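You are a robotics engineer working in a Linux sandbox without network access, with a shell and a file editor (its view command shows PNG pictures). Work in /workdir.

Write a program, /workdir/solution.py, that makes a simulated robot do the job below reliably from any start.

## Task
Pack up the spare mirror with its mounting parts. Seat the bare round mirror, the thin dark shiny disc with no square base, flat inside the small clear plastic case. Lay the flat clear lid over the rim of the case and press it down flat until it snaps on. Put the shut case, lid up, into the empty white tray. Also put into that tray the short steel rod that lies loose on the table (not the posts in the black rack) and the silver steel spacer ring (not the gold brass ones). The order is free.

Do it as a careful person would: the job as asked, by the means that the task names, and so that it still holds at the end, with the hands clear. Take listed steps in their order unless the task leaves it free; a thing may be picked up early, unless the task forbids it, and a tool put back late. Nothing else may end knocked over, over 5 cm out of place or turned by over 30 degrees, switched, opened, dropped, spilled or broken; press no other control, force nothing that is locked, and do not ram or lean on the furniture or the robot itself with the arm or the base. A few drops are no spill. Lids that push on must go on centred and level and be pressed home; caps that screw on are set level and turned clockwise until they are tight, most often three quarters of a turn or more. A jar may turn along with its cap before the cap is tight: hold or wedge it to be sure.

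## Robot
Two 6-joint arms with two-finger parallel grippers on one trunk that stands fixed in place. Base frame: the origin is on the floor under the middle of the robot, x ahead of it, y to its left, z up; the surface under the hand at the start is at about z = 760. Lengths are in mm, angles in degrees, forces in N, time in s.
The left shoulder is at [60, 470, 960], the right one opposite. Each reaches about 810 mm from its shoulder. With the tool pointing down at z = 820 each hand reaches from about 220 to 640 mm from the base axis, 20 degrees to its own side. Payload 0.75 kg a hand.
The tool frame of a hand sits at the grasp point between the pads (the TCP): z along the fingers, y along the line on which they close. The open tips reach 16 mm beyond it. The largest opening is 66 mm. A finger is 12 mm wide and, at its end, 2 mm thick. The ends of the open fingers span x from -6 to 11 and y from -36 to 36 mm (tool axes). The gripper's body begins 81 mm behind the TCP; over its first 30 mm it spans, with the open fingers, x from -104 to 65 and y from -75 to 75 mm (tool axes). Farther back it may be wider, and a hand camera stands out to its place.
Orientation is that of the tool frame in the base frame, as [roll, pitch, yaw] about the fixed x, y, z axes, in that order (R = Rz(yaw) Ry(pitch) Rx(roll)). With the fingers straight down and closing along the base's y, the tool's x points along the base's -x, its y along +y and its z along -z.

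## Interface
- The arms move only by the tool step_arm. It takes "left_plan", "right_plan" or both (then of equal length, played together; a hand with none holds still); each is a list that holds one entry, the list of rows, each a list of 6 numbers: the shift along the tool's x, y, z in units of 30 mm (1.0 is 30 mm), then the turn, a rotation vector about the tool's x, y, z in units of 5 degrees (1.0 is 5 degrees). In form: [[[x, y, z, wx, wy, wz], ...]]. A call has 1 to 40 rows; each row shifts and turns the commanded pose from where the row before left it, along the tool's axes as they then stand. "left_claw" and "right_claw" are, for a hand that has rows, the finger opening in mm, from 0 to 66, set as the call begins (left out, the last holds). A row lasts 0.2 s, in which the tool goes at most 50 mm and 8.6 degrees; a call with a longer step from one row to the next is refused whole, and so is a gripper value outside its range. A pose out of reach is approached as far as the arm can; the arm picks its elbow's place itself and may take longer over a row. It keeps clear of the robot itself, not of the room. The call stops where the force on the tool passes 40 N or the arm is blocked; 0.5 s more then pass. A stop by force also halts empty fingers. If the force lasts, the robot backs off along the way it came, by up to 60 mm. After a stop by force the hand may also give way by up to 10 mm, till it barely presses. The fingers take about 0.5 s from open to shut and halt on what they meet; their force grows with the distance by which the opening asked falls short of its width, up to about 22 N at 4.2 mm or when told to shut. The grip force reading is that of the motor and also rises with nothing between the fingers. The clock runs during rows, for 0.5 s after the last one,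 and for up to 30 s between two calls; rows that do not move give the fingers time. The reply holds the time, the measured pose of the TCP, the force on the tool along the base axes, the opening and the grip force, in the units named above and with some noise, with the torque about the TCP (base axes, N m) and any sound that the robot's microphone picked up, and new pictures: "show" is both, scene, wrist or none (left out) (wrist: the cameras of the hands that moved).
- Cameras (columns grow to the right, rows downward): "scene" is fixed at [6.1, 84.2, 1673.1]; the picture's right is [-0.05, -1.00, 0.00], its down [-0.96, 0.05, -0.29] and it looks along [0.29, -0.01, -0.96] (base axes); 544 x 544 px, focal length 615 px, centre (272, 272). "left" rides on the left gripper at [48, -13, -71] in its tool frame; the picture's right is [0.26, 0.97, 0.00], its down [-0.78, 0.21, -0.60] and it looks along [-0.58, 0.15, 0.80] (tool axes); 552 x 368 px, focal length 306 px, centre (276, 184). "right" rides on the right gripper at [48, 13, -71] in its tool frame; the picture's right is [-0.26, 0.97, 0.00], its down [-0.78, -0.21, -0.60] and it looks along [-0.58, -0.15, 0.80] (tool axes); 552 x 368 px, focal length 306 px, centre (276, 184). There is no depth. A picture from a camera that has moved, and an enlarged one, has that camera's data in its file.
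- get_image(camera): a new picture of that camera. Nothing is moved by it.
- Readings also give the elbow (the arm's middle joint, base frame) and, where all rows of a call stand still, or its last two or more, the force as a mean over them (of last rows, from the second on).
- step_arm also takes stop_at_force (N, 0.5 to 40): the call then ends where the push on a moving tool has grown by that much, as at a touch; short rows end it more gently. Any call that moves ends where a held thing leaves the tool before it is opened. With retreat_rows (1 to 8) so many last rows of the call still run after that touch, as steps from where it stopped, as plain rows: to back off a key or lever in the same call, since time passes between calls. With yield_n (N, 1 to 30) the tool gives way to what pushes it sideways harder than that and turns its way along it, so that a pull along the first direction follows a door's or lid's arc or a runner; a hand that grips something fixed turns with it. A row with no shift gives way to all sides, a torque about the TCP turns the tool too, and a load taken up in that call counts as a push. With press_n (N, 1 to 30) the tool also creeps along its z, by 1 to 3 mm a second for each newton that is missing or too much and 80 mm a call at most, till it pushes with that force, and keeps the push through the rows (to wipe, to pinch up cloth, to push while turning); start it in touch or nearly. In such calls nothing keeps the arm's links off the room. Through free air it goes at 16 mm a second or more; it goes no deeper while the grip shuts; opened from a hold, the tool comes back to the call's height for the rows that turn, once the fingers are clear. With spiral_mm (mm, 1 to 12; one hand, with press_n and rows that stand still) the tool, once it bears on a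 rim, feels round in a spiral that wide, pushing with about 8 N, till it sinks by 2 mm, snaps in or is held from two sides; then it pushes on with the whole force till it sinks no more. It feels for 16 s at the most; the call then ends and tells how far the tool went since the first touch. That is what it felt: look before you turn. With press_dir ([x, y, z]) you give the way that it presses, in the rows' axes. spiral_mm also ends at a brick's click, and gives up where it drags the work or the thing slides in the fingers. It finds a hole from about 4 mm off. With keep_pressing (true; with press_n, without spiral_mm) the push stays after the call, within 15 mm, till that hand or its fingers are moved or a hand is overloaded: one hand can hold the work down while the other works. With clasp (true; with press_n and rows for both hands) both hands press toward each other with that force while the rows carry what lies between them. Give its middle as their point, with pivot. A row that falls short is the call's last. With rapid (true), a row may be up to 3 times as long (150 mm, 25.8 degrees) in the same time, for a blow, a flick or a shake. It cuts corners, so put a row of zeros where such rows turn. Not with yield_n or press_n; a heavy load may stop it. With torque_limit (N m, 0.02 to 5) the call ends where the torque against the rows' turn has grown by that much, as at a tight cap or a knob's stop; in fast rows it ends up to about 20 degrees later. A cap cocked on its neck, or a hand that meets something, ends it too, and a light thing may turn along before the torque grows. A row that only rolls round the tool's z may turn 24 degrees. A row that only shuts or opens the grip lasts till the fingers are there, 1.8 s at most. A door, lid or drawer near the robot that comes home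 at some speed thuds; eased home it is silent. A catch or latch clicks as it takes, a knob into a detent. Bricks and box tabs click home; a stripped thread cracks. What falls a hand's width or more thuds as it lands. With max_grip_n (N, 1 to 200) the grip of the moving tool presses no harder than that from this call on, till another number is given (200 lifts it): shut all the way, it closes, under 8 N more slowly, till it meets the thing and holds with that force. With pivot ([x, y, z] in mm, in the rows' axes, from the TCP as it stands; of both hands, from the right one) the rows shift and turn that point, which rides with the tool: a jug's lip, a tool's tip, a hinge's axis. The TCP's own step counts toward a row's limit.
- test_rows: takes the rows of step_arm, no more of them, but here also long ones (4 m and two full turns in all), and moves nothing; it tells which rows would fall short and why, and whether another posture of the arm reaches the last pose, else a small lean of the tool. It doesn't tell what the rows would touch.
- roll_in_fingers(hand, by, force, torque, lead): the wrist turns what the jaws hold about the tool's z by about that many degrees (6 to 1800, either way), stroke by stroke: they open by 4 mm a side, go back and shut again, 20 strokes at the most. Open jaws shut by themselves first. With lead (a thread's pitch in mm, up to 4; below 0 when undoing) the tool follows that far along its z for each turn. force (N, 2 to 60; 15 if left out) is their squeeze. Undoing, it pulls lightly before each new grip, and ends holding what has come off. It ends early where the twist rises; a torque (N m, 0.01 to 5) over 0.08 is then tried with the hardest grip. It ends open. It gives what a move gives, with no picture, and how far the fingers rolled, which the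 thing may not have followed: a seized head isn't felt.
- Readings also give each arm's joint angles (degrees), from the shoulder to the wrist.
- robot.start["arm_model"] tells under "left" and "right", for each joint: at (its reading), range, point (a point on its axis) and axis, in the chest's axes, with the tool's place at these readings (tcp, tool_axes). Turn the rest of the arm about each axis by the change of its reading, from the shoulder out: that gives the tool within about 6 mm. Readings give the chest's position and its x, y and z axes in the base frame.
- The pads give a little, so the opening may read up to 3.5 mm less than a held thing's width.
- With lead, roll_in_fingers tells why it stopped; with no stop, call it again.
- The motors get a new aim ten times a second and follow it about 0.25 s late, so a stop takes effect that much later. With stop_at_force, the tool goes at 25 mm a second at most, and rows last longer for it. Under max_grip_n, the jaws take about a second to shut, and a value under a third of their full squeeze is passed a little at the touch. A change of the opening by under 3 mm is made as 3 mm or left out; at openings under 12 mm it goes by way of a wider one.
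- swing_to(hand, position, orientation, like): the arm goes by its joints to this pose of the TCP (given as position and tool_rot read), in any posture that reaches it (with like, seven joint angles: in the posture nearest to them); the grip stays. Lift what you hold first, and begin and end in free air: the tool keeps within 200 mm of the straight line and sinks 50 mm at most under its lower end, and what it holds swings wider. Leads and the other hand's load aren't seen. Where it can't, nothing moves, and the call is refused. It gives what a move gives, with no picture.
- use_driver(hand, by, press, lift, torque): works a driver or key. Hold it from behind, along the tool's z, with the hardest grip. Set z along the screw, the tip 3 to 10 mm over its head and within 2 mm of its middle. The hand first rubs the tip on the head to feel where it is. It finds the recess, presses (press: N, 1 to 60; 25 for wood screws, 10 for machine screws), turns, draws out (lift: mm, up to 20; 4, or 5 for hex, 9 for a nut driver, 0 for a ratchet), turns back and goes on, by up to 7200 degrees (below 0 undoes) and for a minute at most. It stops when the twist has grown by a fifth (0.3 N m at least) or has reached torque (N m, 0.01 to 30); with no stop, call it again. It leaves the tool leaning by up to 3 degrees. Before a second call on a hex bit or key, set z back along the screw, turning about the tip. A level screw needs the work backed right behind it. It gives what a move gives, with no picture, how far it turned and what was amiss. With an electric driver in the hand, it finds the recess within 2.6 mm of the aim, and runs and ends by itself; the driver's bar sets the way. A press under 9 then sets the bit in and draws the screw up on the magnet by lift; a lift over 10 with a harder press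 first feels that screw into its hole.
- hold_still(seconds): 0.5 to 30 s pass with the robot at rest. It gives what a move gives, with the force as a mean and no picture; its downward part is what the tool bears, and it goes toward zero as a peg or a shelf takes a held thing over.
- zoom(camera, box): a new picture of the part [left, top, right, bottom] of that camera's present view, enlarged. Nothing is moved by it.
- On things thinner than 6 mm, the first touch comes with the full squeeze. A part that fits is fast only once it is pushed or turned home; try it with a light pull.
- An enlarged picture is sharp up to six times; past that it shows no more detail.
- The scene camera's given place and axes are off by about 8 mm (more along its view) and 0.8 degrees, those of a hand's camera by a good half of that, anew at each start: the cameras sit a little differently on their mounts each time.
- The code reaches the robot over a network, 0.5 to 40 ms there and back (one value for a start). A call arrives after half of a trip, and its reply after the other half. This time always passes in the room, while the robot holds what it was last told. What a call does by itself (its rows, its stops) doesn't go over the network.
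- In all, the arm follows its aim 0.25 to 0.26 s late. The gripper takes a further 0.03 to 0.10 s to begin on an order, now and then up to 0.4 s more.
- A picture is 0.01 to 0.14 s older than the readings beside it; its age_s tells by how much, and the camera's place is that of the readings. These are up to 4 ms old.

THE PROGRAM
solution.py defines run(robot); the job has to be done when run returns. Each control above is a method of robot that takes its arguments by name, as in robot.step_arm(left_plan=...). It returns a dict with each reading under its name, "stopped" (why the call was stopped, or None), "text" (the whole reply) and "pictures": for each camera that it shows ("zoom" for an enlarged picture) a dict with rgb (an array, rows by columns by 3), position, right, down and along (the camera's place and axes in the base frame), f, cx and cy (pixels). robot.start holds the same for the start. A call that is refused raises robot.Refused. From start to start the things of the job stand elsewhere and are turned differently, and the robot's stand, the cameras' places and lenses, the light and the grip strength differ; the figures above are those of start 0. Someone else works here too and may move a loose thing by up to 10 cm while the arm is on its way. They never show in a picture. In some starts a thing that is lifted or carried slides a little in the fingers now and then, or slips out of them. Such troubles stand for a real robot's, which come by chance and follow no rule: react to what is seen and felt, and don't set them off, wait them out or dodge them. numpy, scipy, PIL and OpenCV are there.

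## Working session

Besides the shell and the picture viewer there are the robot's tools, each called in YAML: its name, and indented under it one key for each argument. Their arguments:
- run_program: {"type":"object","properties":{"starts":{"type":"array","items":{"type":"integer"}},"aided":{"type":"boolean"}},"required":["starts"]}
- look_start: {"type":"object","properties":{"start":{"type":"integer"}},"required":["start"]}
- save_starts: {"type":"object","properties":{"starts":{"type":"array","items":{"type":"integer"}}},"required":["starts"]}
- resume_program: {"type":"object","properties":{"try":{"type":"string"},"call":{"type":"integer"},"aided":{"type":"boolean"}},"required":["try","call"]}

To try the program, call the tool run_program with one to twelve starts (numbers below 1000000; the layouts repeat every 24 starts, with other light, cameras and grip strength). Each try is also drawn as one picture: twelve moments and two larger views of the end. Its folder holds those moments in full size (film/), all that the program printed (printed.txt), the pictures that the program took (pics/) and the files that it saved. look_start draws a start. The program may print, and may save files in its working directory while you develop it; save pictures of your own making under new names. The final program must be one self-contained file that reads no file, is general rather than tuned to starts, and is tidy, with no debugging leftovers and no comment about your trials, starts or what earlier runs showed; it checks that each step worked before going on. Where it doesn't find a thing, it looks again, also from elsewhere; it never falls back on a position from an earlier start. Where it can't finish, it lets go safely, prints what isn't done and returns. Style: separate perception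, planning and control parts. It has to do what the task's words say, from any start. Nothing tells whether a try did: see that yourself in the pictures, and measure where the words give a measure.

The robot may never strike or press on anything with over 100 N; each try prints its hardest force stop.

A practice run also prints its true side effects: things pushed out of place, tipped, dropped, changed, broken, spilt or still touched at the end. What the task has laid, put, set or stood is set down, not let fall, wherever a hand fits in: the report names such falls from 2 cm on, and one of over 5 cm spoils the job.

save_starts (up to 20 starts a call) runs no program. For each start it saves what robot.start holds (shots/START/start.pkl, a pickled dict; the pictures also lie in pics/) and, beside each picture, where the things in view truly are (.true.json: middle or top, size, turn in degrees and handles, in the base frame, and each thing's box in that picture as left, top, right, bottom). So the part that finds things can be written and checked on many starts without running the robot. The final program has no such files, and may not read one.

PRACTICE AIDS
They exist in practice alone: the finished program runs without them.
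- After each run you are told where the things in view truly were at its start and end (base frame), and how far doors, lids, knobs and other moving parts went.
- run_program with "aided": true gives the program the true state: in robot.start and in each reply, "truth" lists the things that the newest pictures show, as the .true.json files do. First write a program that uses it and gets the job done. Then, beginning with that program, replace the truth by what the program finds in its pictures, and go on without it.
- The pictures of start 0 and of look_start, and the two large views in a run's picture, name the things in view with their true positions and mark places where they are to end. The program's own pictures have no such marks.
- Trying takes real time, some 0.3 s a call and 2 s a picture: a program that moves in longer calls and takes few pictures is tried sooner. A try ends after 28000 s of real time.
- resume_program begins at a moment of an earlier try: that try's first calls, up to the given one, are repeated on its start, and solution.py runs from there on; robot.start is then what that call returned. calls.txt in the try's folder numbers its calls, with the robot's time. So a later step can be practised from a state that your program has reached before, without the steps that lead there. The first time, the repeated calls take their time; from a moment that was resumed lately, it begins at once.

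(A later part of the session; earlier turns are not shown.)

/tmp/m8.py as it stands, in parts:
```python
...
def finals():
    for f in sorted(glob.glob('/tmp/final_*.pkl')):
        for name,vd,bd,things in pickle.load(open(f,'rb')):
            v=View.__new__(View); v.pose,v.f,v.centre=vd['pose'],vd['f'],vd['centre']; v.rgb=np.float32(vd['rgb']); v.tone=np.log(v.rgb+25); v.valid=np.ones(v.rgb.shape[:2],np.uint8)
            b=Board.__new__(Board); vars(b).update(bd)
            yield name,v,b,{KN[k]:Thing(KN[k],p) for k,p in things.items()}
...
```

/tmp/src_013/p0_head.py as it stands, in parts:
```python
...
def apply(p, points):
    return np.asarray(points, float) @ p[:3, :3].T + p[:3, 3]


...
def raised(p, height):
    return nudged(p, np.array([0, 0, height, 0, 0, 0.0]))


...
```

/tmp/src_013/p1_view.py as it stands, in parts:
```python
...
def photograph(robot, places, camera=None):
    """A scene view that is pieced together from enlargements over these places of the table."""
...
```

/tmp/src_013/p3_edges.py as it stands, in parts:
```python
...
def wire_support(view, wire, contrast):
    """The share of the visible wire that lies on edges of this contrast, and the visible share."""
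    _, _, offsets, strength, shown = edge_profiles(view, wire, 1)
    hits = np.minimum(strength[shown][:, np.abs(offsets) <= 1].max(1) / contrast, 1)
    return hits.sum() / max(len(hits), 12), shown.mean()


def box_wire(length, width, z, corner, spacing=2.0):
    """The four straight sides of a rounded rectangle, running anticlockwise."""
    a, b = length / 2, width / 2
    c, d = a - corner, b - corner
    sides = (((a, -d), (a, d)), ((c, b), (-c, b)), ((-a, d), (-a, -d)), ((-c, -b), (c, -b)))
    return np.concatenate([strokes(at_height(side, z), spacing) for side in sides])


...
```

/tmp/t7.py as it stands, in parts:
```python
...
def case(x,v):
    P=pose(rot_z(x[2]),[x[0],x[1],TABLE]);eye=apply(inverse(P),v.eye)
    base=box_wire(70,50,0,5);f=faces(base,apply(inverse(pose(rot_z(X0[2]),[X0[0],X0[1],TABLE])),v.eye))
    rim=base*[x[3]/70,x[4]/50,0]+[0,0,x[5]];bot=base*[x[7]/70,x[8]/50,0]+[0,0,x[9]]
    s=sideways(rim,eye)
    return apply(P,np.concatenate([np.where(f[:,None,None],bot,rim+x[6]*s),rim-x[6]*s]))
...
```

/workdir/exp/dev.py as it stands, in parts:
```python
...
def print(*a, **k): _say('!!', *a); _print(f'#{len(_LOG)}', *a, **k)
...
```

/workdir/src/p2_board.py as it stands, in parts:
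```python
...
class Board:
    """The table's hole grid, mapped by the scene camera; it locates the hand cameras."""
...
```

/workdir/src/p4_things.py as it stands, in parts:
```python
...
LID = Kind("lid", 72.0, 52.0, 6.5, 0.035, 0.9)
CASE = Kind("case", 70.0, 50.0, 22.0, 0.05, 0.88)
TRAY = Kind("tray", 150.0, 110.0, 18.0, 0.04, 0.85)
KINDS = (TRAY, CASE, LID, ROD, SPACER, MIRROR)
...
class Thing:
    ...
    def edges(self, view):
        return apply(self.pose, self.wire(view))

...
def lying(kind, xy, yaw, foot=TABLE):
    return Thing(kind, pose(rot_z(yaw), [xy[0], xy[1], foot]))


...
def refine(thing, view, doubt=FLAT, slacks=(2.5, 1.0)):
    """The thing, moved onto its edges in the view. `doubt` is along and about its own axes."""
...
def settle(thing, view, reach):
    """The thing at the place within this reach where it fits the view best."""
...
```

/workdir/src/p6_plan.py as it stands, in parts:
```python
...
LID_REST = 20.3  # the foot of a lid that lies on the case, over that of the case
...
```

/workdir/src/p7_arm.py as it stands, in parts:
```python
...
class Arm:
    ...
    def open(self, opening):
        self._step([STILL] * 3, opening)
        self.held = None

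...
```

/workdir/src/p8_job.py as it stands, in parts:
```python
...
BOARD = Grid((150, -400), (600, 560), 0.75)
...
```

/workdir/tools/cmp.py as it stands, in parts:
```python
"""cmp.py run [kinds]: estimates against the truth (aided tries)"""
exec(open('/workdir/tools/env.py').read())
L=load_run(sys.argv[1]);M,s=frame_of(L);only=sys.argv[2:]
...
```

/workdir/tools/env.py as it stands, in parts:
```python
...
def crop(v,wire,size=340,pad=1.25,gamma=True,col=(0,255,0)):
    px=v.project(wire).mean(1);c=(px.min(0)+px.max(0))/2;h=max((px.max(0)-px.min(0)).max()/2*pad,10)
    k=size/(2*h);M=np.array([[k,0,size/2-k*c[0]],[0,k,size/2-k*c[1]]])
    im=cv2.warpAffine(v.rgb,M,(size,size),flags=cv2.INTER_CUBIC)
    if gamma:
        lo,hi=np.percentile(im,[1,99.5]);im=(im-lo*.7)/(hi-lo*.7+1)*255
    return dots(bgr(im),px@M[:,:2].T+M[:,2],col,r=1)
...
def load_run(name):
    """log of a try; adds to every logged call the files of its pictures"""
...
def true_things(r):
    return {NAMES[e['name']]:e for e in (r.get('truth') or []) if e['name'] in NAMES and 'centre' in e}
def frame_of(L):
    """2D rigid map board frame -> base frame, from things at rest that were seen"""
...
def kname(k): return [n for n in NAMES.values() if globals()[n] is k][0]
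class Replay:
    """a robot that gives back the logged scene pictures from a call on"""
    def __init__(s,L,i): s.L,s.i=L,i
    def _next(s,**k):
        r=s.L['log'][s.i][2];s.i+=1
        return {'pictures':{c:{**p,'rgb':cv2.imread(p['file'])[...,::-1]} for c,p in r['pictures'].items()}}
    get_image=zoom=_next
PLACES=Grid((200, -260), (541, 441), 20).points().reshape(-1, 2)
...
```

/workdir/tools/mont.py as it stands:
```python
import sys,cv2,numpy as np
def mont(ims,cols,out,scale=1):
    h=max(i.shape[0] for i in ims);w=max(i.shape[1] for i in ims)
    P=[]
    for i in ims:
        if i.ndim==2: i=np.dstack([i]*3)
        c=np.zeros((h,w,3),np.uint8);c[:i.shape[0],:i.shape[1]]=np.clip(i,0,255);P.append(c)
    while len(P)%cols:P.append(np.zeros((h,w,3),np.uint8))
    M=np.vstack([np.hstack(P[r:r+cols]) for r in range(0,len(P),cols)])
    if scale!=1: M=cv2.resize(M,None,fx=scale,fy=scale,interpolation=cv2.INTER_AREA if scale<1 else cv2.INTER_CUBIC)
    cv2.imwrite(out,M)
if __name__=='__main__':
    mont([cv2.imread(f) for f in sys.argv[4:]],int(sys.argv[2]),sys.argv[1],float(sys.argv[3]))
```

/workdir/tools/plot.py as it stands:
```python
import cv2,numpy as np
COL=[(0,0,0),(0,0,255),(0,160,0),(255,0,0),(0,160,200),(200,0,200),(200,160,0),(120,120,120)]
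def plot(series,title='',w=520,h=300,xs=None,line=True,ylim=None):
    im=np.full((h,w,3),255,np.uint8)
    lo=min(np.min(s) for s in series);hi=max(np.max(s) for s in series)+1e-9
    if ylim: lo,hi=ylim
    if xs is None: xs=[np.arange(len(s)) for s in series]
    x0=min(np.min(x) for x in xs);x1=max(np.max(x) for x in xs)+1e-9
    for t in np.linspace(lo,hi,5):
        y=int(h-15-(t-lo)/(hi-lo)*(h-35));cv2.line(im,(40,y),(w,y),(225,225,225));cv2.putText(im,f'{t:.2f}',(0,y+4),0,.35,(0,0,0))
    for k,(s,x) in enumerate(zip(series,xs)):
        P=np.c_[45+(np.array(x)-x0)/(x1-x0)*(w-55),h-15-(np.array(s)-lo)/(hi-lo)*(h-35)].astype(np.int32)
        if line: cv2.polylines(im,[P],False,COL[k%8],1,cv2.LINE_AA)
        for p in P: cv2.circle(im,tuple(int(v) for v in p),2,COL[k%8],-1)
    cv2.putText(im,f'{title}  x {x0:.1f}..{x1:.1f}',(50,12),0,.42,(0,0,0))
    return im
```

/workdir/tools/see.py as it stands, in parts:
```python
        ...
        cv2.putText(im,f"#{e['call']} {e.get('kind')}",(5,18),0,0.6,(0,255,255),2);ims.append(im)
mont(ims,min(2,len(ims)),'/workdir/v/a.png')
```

run_program:
  starts: [31,32,33,34,35,36]
  aided: true

```text
start 31: the program ran to its end; ended at 1786 s after 965 calls; force stops 0; side effects: none; picture: runs/023_start31/film.png
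truly, at the start (base frame, mm): round mirror middle [295.0, -123.0, 763.0], turned 90.0 degrees; edge case top [354.0, -45.0, 764.0], turned 113.0 degrees; clear optics case middle [354.0, -45.0, 771.0], turned 113.0 degrees; drying tray top [369.0, 181.0, 761.0], turned -69.0 degrees; steel post middle [447.0, -119.0, 766.0], turned -117.0 degrees; drying tray middle [369.0, 181.0, 769.0], turned -69.0 degrees; steel spacer middle [275.0, -16.0, 765.0], turned -15.0 degrees; lid middle [520.0, 160.0, 810.0], turned -90.0 degrees; optics case lid middle [350.0, -190.0, 763.0], turned -90.0 degrees; upper mirror knob middle [517.0, -282.0, 862.0], turned to 0.0 degrees (shut 0.0, open 120.0); crystal jar middle [520.0, 160.0, 786.0], turned -90.0 degrees; thumbscrew middle [508.0, 83.0, 775.0], turned -90.0 degrees; lab beaker middle [535.0, 240.0, 807.0], turned -90.0 degrees; long optical post middle [510.0, -70.0, 803.0], turned -90.0 degrees; short optical post middle [510.0, -110.0, 791.0], turned -90.0 degrees; lower mirror knob middle [541.0, -258.0, 828.0], turned to 0.0 degrees (shut 0.0, open 120.0)
truly, at the end (base frame, mm): round mirror middle [332.0, -3.0, 767.0], turned 131.0 degrees; edge case top [331.0, -3.0, 764.0], turned 120.0 degrees; clear optics case middle [331.0, -3.0, 771.0], turned 120.0 degrees; drying tray top [360.0, 231.0, 761.0], turned -69.0 degrees; steel post middle [392.0, 208.0, 770.0], turned -158.0 degrees; drying tray middle [360.0, 231.0, 769.0], turned -69.0 degrees; steel spacer middle [354.0, 195.0, 769.0], turned 84.0 degrees; waveplate lever middle [563.0, -479.0, 854.0], turned to -0.0 degrees (shut 0.0, open 46.0); cured mirror middle [483.0, -450.0, 768.0], turned -98.0 degrees; upper mirror knob middle [517.0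, -282.0, 862.0], turned to 0.0 degrees (shut 0.0, open 120.0); hex key middle [485.0, -590.0, 762.0], turned -90.0 degrees; deionised water bottle middle [535.0, 335.0, 854.0], turned -90.0 degrees; lower mirror knob middle [541.0, -258.0, 828.0], turned to 0.0 degrees (shut 0.0, open 120.0); filter wheel middle [584.0, -668.0, 845.0], turned to 0.0 degrees (shut 0.0, open 270.0); lab beaker middle [535.0, 240.0, 807.0], turned -90.0 degrees; lint-free cloth middle [602.0, 678.0, 763.0], its own corners [[492.0, 792.0, 763.0], [486.0, 575.0, 764.0], [706.0, 568.0, 763.0], [711.0, 786.0, 764.0]], 100% lying open
truly, parts that move: upper mirror knob turns from 0 (shut) to 120 (open) degrees: 0 at the start, 0 to 0 on the way, 0 at the end; lower mirror knob turns from 0 (shut) to 120 (open) degrees: 0 at the start, 0 to 0 on the way, 0 at the end; filter wheel turns from 0 (shut) to 270 (open) degrees: 0 at the start, 0 to 0 on the way, 0 at the end; waveplate lever turns from 0 (shut) to 46 (open) degrees: -0 at the start, -0 to -0 on the way, -0 at the end
#38 DROP mirror at 0.35 [295. -79.] goal [319.  -1.]
#39 dropped
#85 DROP lid at 0.65 [324. -68.] goal [319.  -1.]
#86 dropped
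#116 the lid is not where it was
#149 the lid is nowhere to be seen
#162 DROP spacer ring at 0.38 [305.  69.] goal [376. 207.]
#163 dropped
#249 DROP rod at 0.53 [314. 105.] goal [378. 219.]
#250 dropped
#298 the lid is not where it was
#317 the lid is not where it was
#336 the lid is not where it was
#355 the lid is not where it was
#374 the lid is not where it was
#393 the lid is not where it was
#412 the lid is not where it was
#431 the lid is not where it was
#450 the lid is not where it was
#469 the lid is not where it was
#488 the lid is not where it was
#507 the lid is not where it was
#526 the lid is not where it was
#545 the lid is not where it was
#564 the lid is not where it was
#583 the lid is not where it was
#602 the lid is not where it was
#621 the lid is not where it was
#658 the lid is not where it was
#677 the lid is not where it was
#696 the lid is not where it was
#715 the lid is not where it was
#734 the lid is not where it was
#753 the lid is not where it was
#772 the lid is not where it was
#791 the lid is not where it was
#810 the lid is not where it was
#829 the lid is not where it was
#848 the lid is not where it was
#867 the lid is not where it was
#886 the lid is not where it was
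#905 the lid is not where it was
#924 the lid is not where it was
#943 the lid is not where it was
#962 the lid is not where it was
#965 the lid is not snapped on; the case is not in the tray
calls 965 pics 488 cpu 147

start 32: the program ran to its end; ended at 530 s after 298 calls; force stops 0; side effects: none; picture: runs/023_start32/film.png
truly, at the start (base frame, mm): round mirror middle [264.0, -108.0, 763.0], turned 165.0 degrees; edge case top [345.0, 37.0, 764.0], turned 119.0 degrees; clear optics case middle [345.0, 37.0, 771.0], turned 119.0 degrees; drying tray top [331.0, 218.0, 761.0], turned 0.0 degrees; steel post middle [432.0, 52.0, 766.0], turned -62.0 degrees; drying tray middle [331.0, 218.0, 769.0], turned 0.0 degrees; steel spacer middle [239.0, 52.0, 765.0], turned 60.0 degrees; optics case lid middle [350.0, -140.0, 763.0], turned -90.0 degrees; long optical post middle [510.0, -20.0, 803.0], turned -90.0 degrees; short optical post middle [510.0, -60.0, 791.0], turned -90.0 degrees; post rack middle [510.0, -80.0, 773.0], turned -90.0 degrees; lid middle [535.0, 385.0, 943.0], turned -90.0 degrees; upper mirror knob middle [517.0, -232.0, 862.0], turned to 0.0 degrees (shut 0.0, open 120.0); lower mirror knob middle [541.0, -208.0, 828.0], turned to 0.0 degrees (shut 0.0, open 120.0); lid middle [520.0, 210.0, 810.0], turned -90.0 degrees; thumbscrew middle [508.0, 87.0, 775.0], turned -90.0 degrees
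truly, at the end (base frame, mm): round mirror middle [276.0, -17.0, 767.0], turned -106.0 degrees; edge case top [277.0, -15.0, 764.0], turned 180.0 degrees; clear optics case middle [277.0, -15.0, 771.0], turned 180.0 degrees; drying tray top [331.0, 219.0, 761.0], turned 0.0 degrees; steel post middle [355.0, 242.0, 770.0], turned 90.0 degrees; drying tray middle [331.0, 219.0, 769.0], turned 0.0 degrees; steel spacer middle [362.0, 202.0, 769.0], turned 96.0 degrees; deionised water bottle middle [535.0, 385.0, 854.0], turned -90.0 degrees; waveplate lever middle [564.0, -428.0, 854.0], turned to -0.0 degrees (shut 0.0, open 46.0); hex key middle [485.0, -540.0, 762.0], turned -90.0 degrees; cured mirror middle [483.0, -400.0, 768.0], turned -98.0 degrees; upper mirror knob middle [517.0, -232.0, 862.0], turned to 0.0 degrees (shut 0.0, open 120.0); filter wheel middle [584.0, -618.0, 845.0], turned to 0.0 degrees (shut 0.0, open 270.0); lab beaker middle [535.0, 290.0, 807.0], turned -90.0 degrees; beam shutter middle [560.0, -692.0, 865.0], slid to 0.0 (shut 0.0, open 25.0); lid middle [520.0, 210.0, 810.0], turned -90.0 degrees
truly, parts that move: upper mirror knob turns from 0 (shut) to 120 (open) degrees: 0 at the start, 0 to 0 on the way, 0 at the end; lower mirror knob turns from 0 (shut) to 120 (open) degrees: 0 at the start, 0 to 0 on the way, 0 at the end; waveplate lever turns from 0 (shut) to 46 (open) degrees: -0 at the start, -0 to -0 on the way, -0 at the end; filter wheel turns from 0 (shut) to 270 (open) degrees: 0 at the start, 0 to 0 on the way, 0 at the end; beam shutter slides from 0 (shut) to 25 (open) mm: 0 at the start, 0 to 0 on the way, 0 at the end
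#49 DROP mirror at 0.99 [290.  -2.] goal [290.  -1.]
#50 dropped
#74 DROP lid at 0.60 [321. -52.] goal [290.  -1.]
#75 dropped
#110 the lid is nowhere to be seen
#125 DROP spacer ring at 0.64 [323. 160.] goal [365. 216.]
#126 dropped
#159 the lid is nowhere to be seen
#201 DROP rod at 0.59 [398. 176.] goal [365. 256.]
#202 dropped
#235 the lid is nowhere to be seen
#296 the lid is nowhere to be seen
#298 the lid is not snapped on; the case is not in the tray
calls 298 pics 123 cpu 46

start 33: the program ran to its end; ended at 518 s after 328 calls; force stops 0; side effects: none; picture: runs/023_start33/film.png
truly, at the start (base frame, mm): round mirror middle [227.0, -60.0, 763.0], turned -151.0 degrees; edge case top [394.0, 38.0, 764.0], turned 70.0 degrees; clear optics case middle [394.0, 38.0, 771.0], turned 70.0 degrees; drying tray top [287.0, 187.0, 761.0], turned -39.0 degrees; steel post middle [447.0, -69.0, 766.0], turned 138.0 degrees; drying tray middle [287.0, 187.0, 769.0], turned -39.0 degrees; steel spacer middle [232.0, 11.0, 765.0], turned -46.0 degrees; short optical post middle [510.0, -60.0, 791.0], turned -90.0 degrees; long optical post middle [510.0, -20.0, 803.0], turned -90.0 degrees; optics case lid middle [350.0, -140.0, 763.0], turned -90.0 degrees; post rack middle [510.0, -80.0, 773.0], turned -90.0 degrees; lower mirror knob middle [541.0, -208.0, 828.0], turned to 0.0 degrees (shut 0.0, open 120.0); lid middle [535.0, 385.0, 943.0], turned -90.0 degrees; thumbscrew middle [532.0, 64.0, 775.0], turned -90.0 degrees; freshly glued mirror middle [600.0, -50.0, 768.0], turned -80.0 degrees; thumbscrew middle [508.0, 87.0, 775.0], turned -90.0 degrees
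truly, at the end (base frame, mm): round mirror middle [294.0, 153.0, 771.0], turned -68.0 degrees; edge case top [306.0, 168.0, 768.0], turned -129.0 degrees; clear optics case middle [306.0, 168.0, 775.0], turned -129.0 degrees; drying tray top [287.0, 187.0, 761.0], turned -39.0 degrees; steel post middle [281.0, 229.0, 770.0], turned 51.0 degrees; drying tray middle [287.0, 187.0, 769.0], turned -39.0 degrees; steel spacer middle [270.0, 195.0, 769.0], turned -81.0 degrees; waveplate lever middle [564.0, -429.0, 854.0], turned to -0.0 degrees (shut 0.0, open 46.0); cured mirror middle [483.0, -400.0, 768.0], turned -98.0 degrees; hex key middle [485.0, -540.0, 762.0], turned -90.0 degrees; upper mirror knob middle [517.0, -232.0, 862.0], turned to 0.0 degrees (shut 0.0, open 120.0); filter wheel middle [584.0, -618.0, 845.0], turned to 0.0 degrees (shut 0.0, open 270.0); lab beaker middle [535.0, 290.0, 807.0], turned -90.0 degrees; beam shutter middle [560.0, -692.0, 865.0], slid to 0.0 (shut 0.0, open 25.0); optics case lid middle [306.0, 168.0, 787.0], turned 51.0 degrees; lower mirror knob middle [541.0, -208.0, 828.0], turned to 0.0 degrees (shut 0.0, open 120.0)
truly, parts that move: lower mirror knob turns from 0 (shut) to 120 (open) degrees: 0 at the start, 0 to 0 on the way, 0 at the end; upper mirror knob turns from 0 (shut) to 120 (open) degrees: 0 at the start, 0 to 0 on the way, 0 at the end; waveplate lever turns from 0 (shut) to 46 (open) degrees: -0 at the start, -0 to -0 on the way, -0 at the end; filter wheel turns from 0 (shut) to 270 (open) degrees: 0 at the start, 0 to 0 on the way, 0 at the end; beam shutter slides from 0 (shut) to 25 (open) mm: 0 at the start, 0 to 0 on the way, 0 at the end
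#45 DROP mirror at 0.35 [250. -36.] goal [290.   0.]
#46 dropped
#89 DROP lid at 0.42 [326. -79.] goal [290.   0.]
#90 dropped
#151 DROP case at 0.66 [275. 136.] goal [268. 210.]
#152 dropped
#169 the case is not where it was
#185 the case is not where it was
#236 DROP spacer ring at 0.90 [273. 200.] goal [276. 225.]
#237 dropped
#281 DROP rod at 0.42 [270.  98.] goal [283. 234.]
#282 dropped
#328 the job is done
calls 328 pics 128 cpu 32

start 34: the program ran to its end; ended at 500 s after 256 calls; force stops 0; side effects: none; picture: runs/023_start34/film.png
truly, at the start (base frame, mm): round mirror middle [227.0, -121.0, 763.0], turned -149.0 degrees; edge case top [360.0, 32.0, 764.0], turned -91.0 degrees; clear optics case middle [360.0, 32.0, 771.0], turned -91.0 degrees; drying tray top [405.0, 207.0, 761.0], turned 86.0 degrees; steel post middle [442.0, 85.0, 766.0], turned 56.0 degrees; drying tray middle [405.0, 207.0, 769.0], turned 86.0 degrees; steel spacer middle [225.0, 170.0, 765.0], turned -67.0 degrees; lid middle [535.0, 385.0, 943.0], turned -90.0 degrees; lid middle [520.0, 210.0, 810.0], turned -90.0 degrees; optics case lid middle [350.0, -140.0, 763.0], turned -90.0 degrees; lab beaker middle [535.0, 290.0, 807.0], turned -90.0 degrees; crystal jar middle [520.0, 210.0, 786.0], turned -90.0 degrees; deionised water bottle middle [535.0, 385.0, 854.0], turned -90.0 degrees; thumbscrew middle [508.0, 133.0, 775.0], turned -90.0 degrees; thumbscrew middle [508.0, 87.0, 775.0], turned -90.0 degrees; upper mirror knob middle [517.0, -232.0, 862.0], turned to 0.0 degrees (shut 0.0, open 120.0)
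truly, at the end (base frame, mm): round mirror middle [277.0, -6.0, 767.0], turned -32.0 degrees; edge case top [278.0, -7.0, 764.0], turned 0.0 degrees; clear optics case middle [278.0, -7.0, 771.0], turned 0.0 degrees; drying tray top [405.0, 208.0, 761.0], turned 86.0 degrees; steel post middle [456.0, 81.0, 766.0], turned -44.0 degrees; drying tray middle [405.0, 208.0, 769.0], turned 86.0 degrees; steel spacer middle [385.0, 177.0, 769.0], turned -3.0 degrees; waveplate lever middle [564.0, -428.0, 854.0], turned to -0.0 degrees (shut 0.0, open 46.0); cured mirror middle [483.0, -400.0, 768.0], turned -98.0 degrees; hex key middle [485.0, -540.0, 762.0], turned -90.0 degrees; deionised water bottle middle [535.0, 385.0, 854.0], turned -90.0 degrees; upper mirror knob middle [517.0, -232.0, 862.0], turned to 0.0 degrees (shut 0.0, open 120.0); filter wheel middle [584.0, -618.0, 845.0], turned to 0.0 degrees (shut 0.0, open 270.0); beam shutter middle [560.0, -692.0, 865.0], slid to 0.0 (shut 0.0, open 25.0); lab beaker middle [535.0, 290.0, 807.0], turned -90.0 degrees; lower mirror knob middle [541.0, -208.0, 828.0], turned to 0.0 degrees (shut 0.0, open 120.0)
truly, parts that move: upper mirror knob turns from 0 (shut) to 120 (open) degrees: 0 at the start, 0 to 0 on the way, 0 at the end; lower mirror knob turns from 0 (shut) to 120 (open) degrees: 0 at the start, 0 to 0 on the way, 0 at the end; waveplate lever turns from 0 (shut) to 46 (open) degrees: -0 at the start, -0 to -0 on the way, -0 at the end; filter wheel turns from 0 (shut) to 270 (open) degrees: 0 at the start, 0 to 0 on the way, 0 at the end; beam shutter slides from 0 (shut) to 25 (open) mm: 0 at the start, 0 to 0 on the way, 0 at the end
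#51 DROP mirror at 0.32 [239. -78.] goal [275.   1.]
#52 dropped
#95 DROP lid at 0.98 [278.  -5.] goal [274.   1.]
#96 dropped
#134 the lid is nowhere to be seen
#147 DROP spacer ring at 0.72 [335. 221.] goal [382. 240.]
#148 dropped
#182 the lid is nowhere to be seen
#217 DROP rod at 0.42 [434. 133.] goal [424. 189.]
#218 dropped
#254 the lid is nowhere to be seen
#254 the rod is nowhere to be seen
#256 the lid is not snapped on; the case is not in the tray; the rod is not in the tray
calls 256 pics 91 cpu 38

start 35: the program ran to its end; ended at 483 s after 326 calls; force stops 0; side effects: none; picture: runs/023_start35/film.png
truly, at the start (base frame, mm): round mirror middle [254.0, -101.0, 763.0], turned 4.0 degrees; edge case top [418.0, -21.0, 764.0], turned -49.0 degrees; clear optics case middle [418.0, -21.0, 771.0], turned -49.0 degrees; drying tray top [322.0, 294.0, 761.0], turned -8.0 degrees; steel post middle [417.0, 99.0, 766.0], turned 138.0 degrees; drying tray middle [322.0, 294.0, 769.0], turned -8.0 degrees; steel spacer middle [218.0, 17.0, 765.0], turned -73.0 degrees; lid middle [535.0, 385.0, 943.0], turned -90.0 degrees; deionised water bottle middle [535.0, 385.0, 854.0], turned -90.0 degrees; lab beaker middle [535.0, 290.0, 807.0], turned -90.0 degrees; lid middle [520.0, 210.0, 810.0], turned -90.0 degrees; optics case lid middle [350.0, -140.0, 763.0], turned -90.0 degrees; crystal jar middle [520.0, 210.0, 786.0], turned -90.0 degrees; long optical post middle [510.0, -20.0, 803.0], turned -90.0 degrees; short optical post middle [510.0, -60.0, 791.0], turned -90.0 degrees; upper mirror knob middle [517.0, -232.0, 862.0], turned to 0.0 degrees (shut 0.0, open 120.0)
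truly, at the end (base frame, mm): round mirror middle [345.0, 266.0, 771.0], turned 100.0 degrees; edge case top [348.0, 283.0, 768.0], turned -98.0 degrees; clear optics case middle [348.0, 283.0, 775.0], turned -98.0 degrees; drying tray top [322.0, 294.0, 761.0], turned -7.0 degrees; steel post middle [286.0, 270.0, 770.0], turned -97.0 degrees; drying tray middle [322.0, 294.0, 769.0], turned -7.0 degrees; steel spacer middle [283.0, 309.0, 769.0], turned -111.0 degrees; lid middle [535.0, 385.0, 943.0], turned -90.0 degrees; deionised water bottle middle [535.0, 385.0, 854.0], turned -90.0 degrees; waveplate lever middle [564.0, -429.0, 854.0], turned to -0.0 degrees (shut 0.0, open 46.0); optics case lid middle [348.0, 283.0, 787.0], turned 83.0 degrees; cured mirror middle [483.0, -400.0, 768.0], turned -98.0 degrees; hex key middle [485.0, -540.0, 762.0], turned -90.0 degrees; upper mirror knob middle [517.0, -232.0, 862.0], turned to 0.0 degrees (shut 0.0, open 120.0); filter wheel middle [584.0, -618.0, 845.0], turned to 0.0 degrees (shut 0.0, open 270.0); lab beaker middle [535.0, 290.0, 807.0], turned -90.0 degrees
truly, parts that move: upper mirror knob turns from 0 (shut) to 120 (open) degrees: 0 at the start, 0 to 0 on the way, 0 at the end; lower mirror knob turns from 0 (shut) to 120 (open) degrees: 0 at the start, 0 to 0 on the way, 0 at the end; waveplate lever turns from 0 (shut) to 46 (open) degrees: -0 at the start, -0 to -0 on the way, -0 at the end; filter wheel turns from 0 (shut) to 270 (open) degrees: 0 at the start, 0 to 0 on the way, 0 at the end
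#42 DROP mirror at 0.42 [271. -63.] goal [289.  -1.]
#43 dropped
#87 DROP lid at 0.41 [329. -89.] goal [289.  -1.]
#88 dropped
#151 DROP case at 0.93 [295. 268.] goal [297. 293.]
#152 dropped
#171 the case is not where it was
#227 DROP spacer ring at 0.99 [286. 303.] goal [288. 311.]
#228 dropped
#247 the rod is not where it was
#269 DROP rod at 0.32 [372. 205.] goal [289. 264.]
#270 dropped
#326 the job is done
calls 326 pics 142 cpu 38

start 36: the program ran to its end; ended at 533 s after 344 calls; force stops 0; side effects: none; picture: runs/023_start36/film.png
truly, at the start (base frame, mm): round mirror middle [222.0, 127.0, 763.0], turned -2.0 degrees; edge case top [279.0, 22.0, 764.0], turned -172.0 degrees; clear optics case middle [279.0, 22.0, 771.0], turned -172.0 degrees; drying tray top [265.0, 345.0, 761.0], turned 5.0 degrees; steel post middle [414.0, 204.0, 766.0], turned 173.0 degrees; drying tray middle [265.0, 345.0, 769.0], turned 5.0 degrees; steel spacer middle [319.0, 120.0, 765.0], turned -164.0 degrees; optics case lid middle [350.0, -90.0, 763.0], turned -90.0 degrees; long optical post middle [510.0, 30.0, 803.0], turned -90.0 degrees; short optical post middle [510.0, -10.0, 791.0], turned -90.0 degrees; lid middle [535.0, 435.0, 943.0], turned -90.0 degrees; post rack middle [510.0, -30.0, 773.0], turned -90.0 degrees; thumbscrew middle [508.0, 137.0, 775.0], turned -90.0 degrees; lower mirror knob middle [541.0, -158.0, 828.0], turned to 0.0 degrees (shut 0.0, open 120.0); thumbscrew middle [532.0, 114.0, 775.0], turned -90.0 degrees; screw tray middle [520.0, 150.0, 771.0], turned -90.0 degrees
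truly, at the end (base frame, mm): round mirror middle [298.0, 376.0, 771.0], turned -10.0 degrees; edge case top [292.0, 358.0, 768.0], turned -86.0 degrees; clear optics case middle [292.0, 358.0, 775.0], turned -86.0 degrees; drying tray top [265.0, 347.0, 761.0], turned 4.0 degrees; steel post middle [231.0, 368.0, 770.0], turned -86.0 degrees; drying tray middle [265.0, 347.0, 769.0], turned 4.0 degrees; steel spacer middle [243.0, 328.0, 769.0], turned -109.0 degrees; lid middle [535.0, 435.0, 943.0], turned -90.0 degrees; optics case lid middle [292.0, 358.0, 787.0], turned -86.0 degrees; deionised water bottle middle [535.0, 435.0, 854.0], turned -90.0 degrees; hex key middle [485.0, -490.0, 762.0], turned -90.0 degrees; waveplate lever middle [564.0, -378.0, 854.0], turned to -0.0 degrees (shut 0.0, open 46.0); cured mirror middle [483.0, -350.0, 768.0], turned -98.0 degrees; filter wheel middle [584.0, -568.0, 845.0], turned to 0.0 degrees (shut 0.0, open 270.0); beam shutter middle [560.0, -642.0, 865.0], slid to 0.0 (shut 0.0, open 25.0); lab beaker middle [535.0, 340.0, 807.0], turned -90.0 degrees
truly, parts that move: lower mirror knob turns from 0 (shut) to 120 (open) degrees: 0 at the start, 0 to 0 on the way, 0 at the end; waveplate lever turns from 0 (shut) to 46 (open) degrees: -0 at the start, -0 to -0 on the way, -0 at the end; upper mirror knob turns from 0 (shut) to 120 (open) degrees: 0 at the start, 0 to 0 on the way, 0 at the end; filter wheel turns from 0 (shut) to 270 (open) degrees: 0 at the start, 0 to 0 on the way, 0 at the end; beam shutter slides from 0 (shut) to 25 (open) mm: 0 at the start, 0 to 0 on the way, 0 at the end
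#22 DROP mirror at 0.26 [240.  98.] goal [282.  21.]
#23 dropped
#73 DROP lid at 0.45 [321. -40.] goal [281.  21.]
#74 dropped
#134 DROP case at 0.83 [291. 288.] goal [294. 347.]
#135 dropped
#151 the case is not where it was
#167 the case is not where it was
#183 the case is not where it was
#236 DROP spacer ring at 0.78 [261. 277.] goal [244. 326.]
#237 dropped
#280 DROP rod at 0.55 [317. 293.] goal [232. 367.]
#281 dropped
#299 the left arm was stopped: stopped in row 9 (left hand): the held thing left the tool; the commanded pose is now the measured one
#344 the job is done
calls 344 pics 135 cpu 38
```

```bash
cd /workdir; cat > tools/drops.py <<'EOF'
"""drops.py RUNPREFIX kinds: the scene after each made drop"""
exec(open('/workdir/tools/env.py').read())
import os,re
ims=[]
for d in sorted(glob.glob(f'/workdir/runs/{sys.argv[1]}*')):
    L=load_run(os.path.basename(d)); tr=open(d+'/trace.txt').read()
    calls=[i for i,(n,k,r) in enumerate(L['log']) if n=='get_image']
    v=photograph(Replay(L,calls[0]),PLACES);board=Board([v],BOARD); M,s=frame_of(L)
    for m in re.finditer(r'#(\d+) !! DROP (\w+)[a-z ]* at [\d.]+ \[ *(-?\d+)\. +(-?\d+)\.\]',tr):
        if m[2] not in sys.argv[2:]: continue
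        c=[i for i in calls if i>int(m[1])][0]; v=photograph(Replay(L,c),PLACES,board.scene_pose)
        k=[k for k in KINDS if k.name.startswith(m[2])][0]; t=true_things(L['log'][c][2]).get(kname(k))
        print(os.path.basename(d),m[2],t and (t['centre'],t['yaw'],t['tilt']))
        im=crop(v,apply(lying(TRAY,(int(m[3]),int(m[4])),0).pose,box_wire(170,170,0,1,200)),size=380,pad=1,gamma=False)
        cv2.putText(im,f"{os.path.basename(d)[9:]} {m[2]}",(5,18),0,0.6,(0,255,255),2);ims.append(im)
mont(ims,4,'/workdir/v/a.png')
EOF
python3 tools/drops.py 023 lid case rod
```

```text
023_start31 lid None
023_start31 rod ([327.0, 100.0, 766.0], -140.0, 45)
023_start32 lid None
023_start32 rod ([242.0, 38.0, 766.0], 39.0, 12)
023_start33 lid None
023_start33 case ([282.0, 141.0, 785.0], 51.0, 18)
023_start33 rod ([268.0, 93.0, 766.0], 108.0, 28)
023_start34 lid None
023_start34 rod ([456.0, 81.0, 766.0], -44.0, 141)
023_start35 lid None
023_start35 case ([292.0, 277.0, 783.0], 73.0, 13)
023_start35 rod ([423.0, 75.0, 766.0], -68.0, 167)
023_start36 lid None
023_start36 case ([286.0, 269.0, 782.0], 100.0, 18)
023_start36 rod ([336.0, 31.0, 766.0], -87.0, 143)
```

View /workdir/v/a.png

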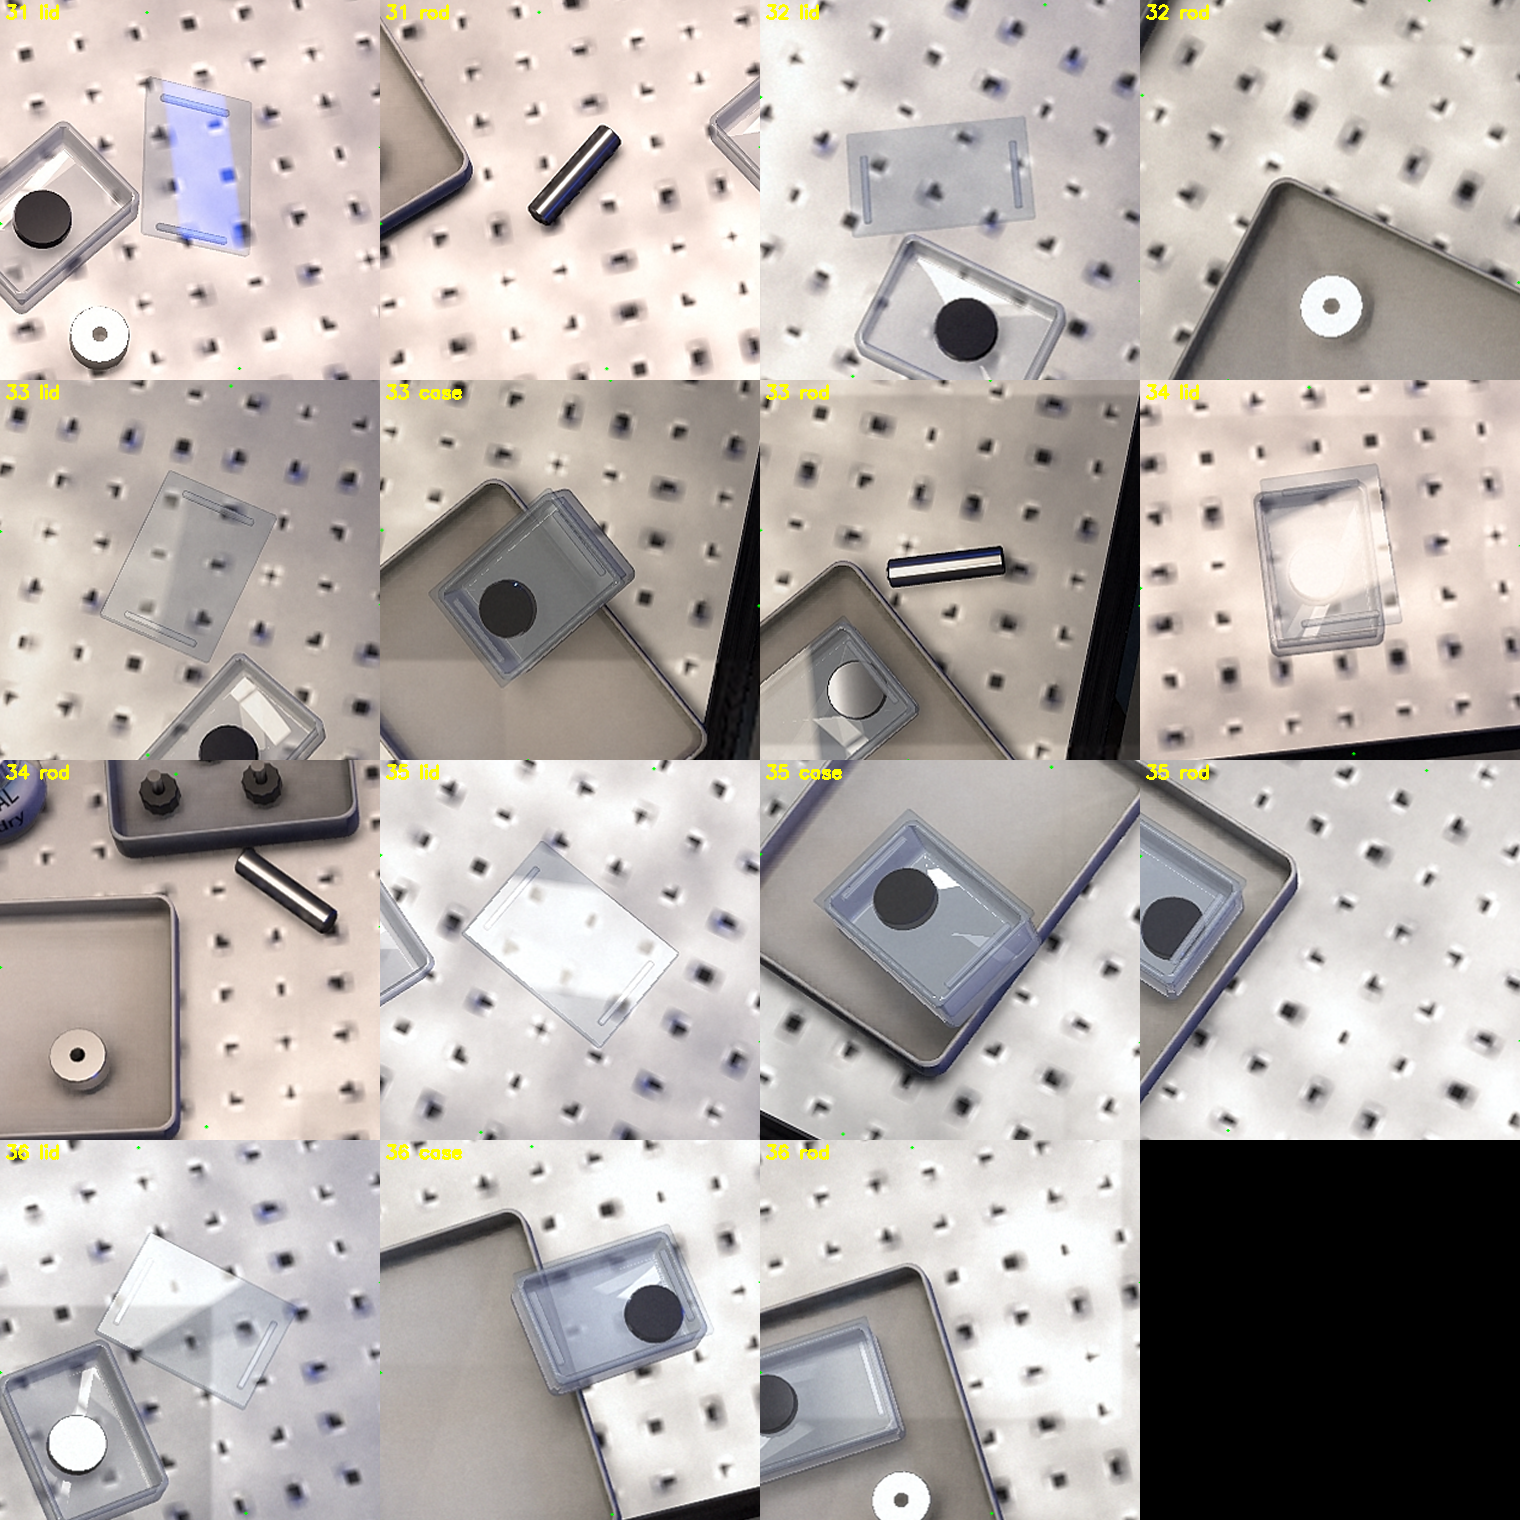

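```bash
cd /workdir; cat > /tmp/m11.py <<'EOF'
__name__='x'
exec(open('/tmp/m8.py').read())
import os
def test(v,case):
    lid=Thing(LID,raised(case.pose,LID_REST)); s=settle(lid,v,6); r=refine(lid,v,slacks=(1.0,))
    e=r.edges(v); ribs=wire_support(v,e[-36:],0.07)[0]; out=wire_support(v,e[:-36],0.035)[0]
    return f"settle {s.support:.2f} d{np.linalg.norm(s.xy-case.xy):.1f} refine {r.support:.2f} ribs {ribs:.2f} outline {out:.2f}"
for name,v,b,things in finals():
    L=load_run(name)
    c=[i for i,(n,k,r) in enumerate(L['log']) if n=='get_image'][0]
    v0=photograph(Replay(L,c),PLACES,b.scene_pose); c0=Thing(CASE,[e for e in L['spots'] if e['kind']=='case' and e['ok']][0]['thing'])
    print(name[2:],'OPEN',test(v0,c0),'| SHUT',test(v,things[CASE]) if CASE in things else '')
EOF
python3 /tmp/m11.py
```

```text
Traceback (most recent call last):
  File "/tmp/m11.py", line 11, in <module>
    v0=photograph(Replay(L,c),PLACES,b.scene_pose); c0=Thing(CASE,[e for e in L['spots'] if e['kind']=='case' and e['ok']][0]['thing'])
  File "/workdir/src/p1_view.py", line 120, in photograph
    tile = robot.zoom(camera="scene", box=[left, top, left + side, top + side])["pictures"]["zoom"]
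           ~~~~~~~~~~~~~~~~~~~~~~~~~~~~~~~~~~~~~~~~~~~~~~~~~~~~~~~~~~~~~~~~~~~~~~~~~~~~~~~~^^^^^^^^
KeyError: 'zoom'
```

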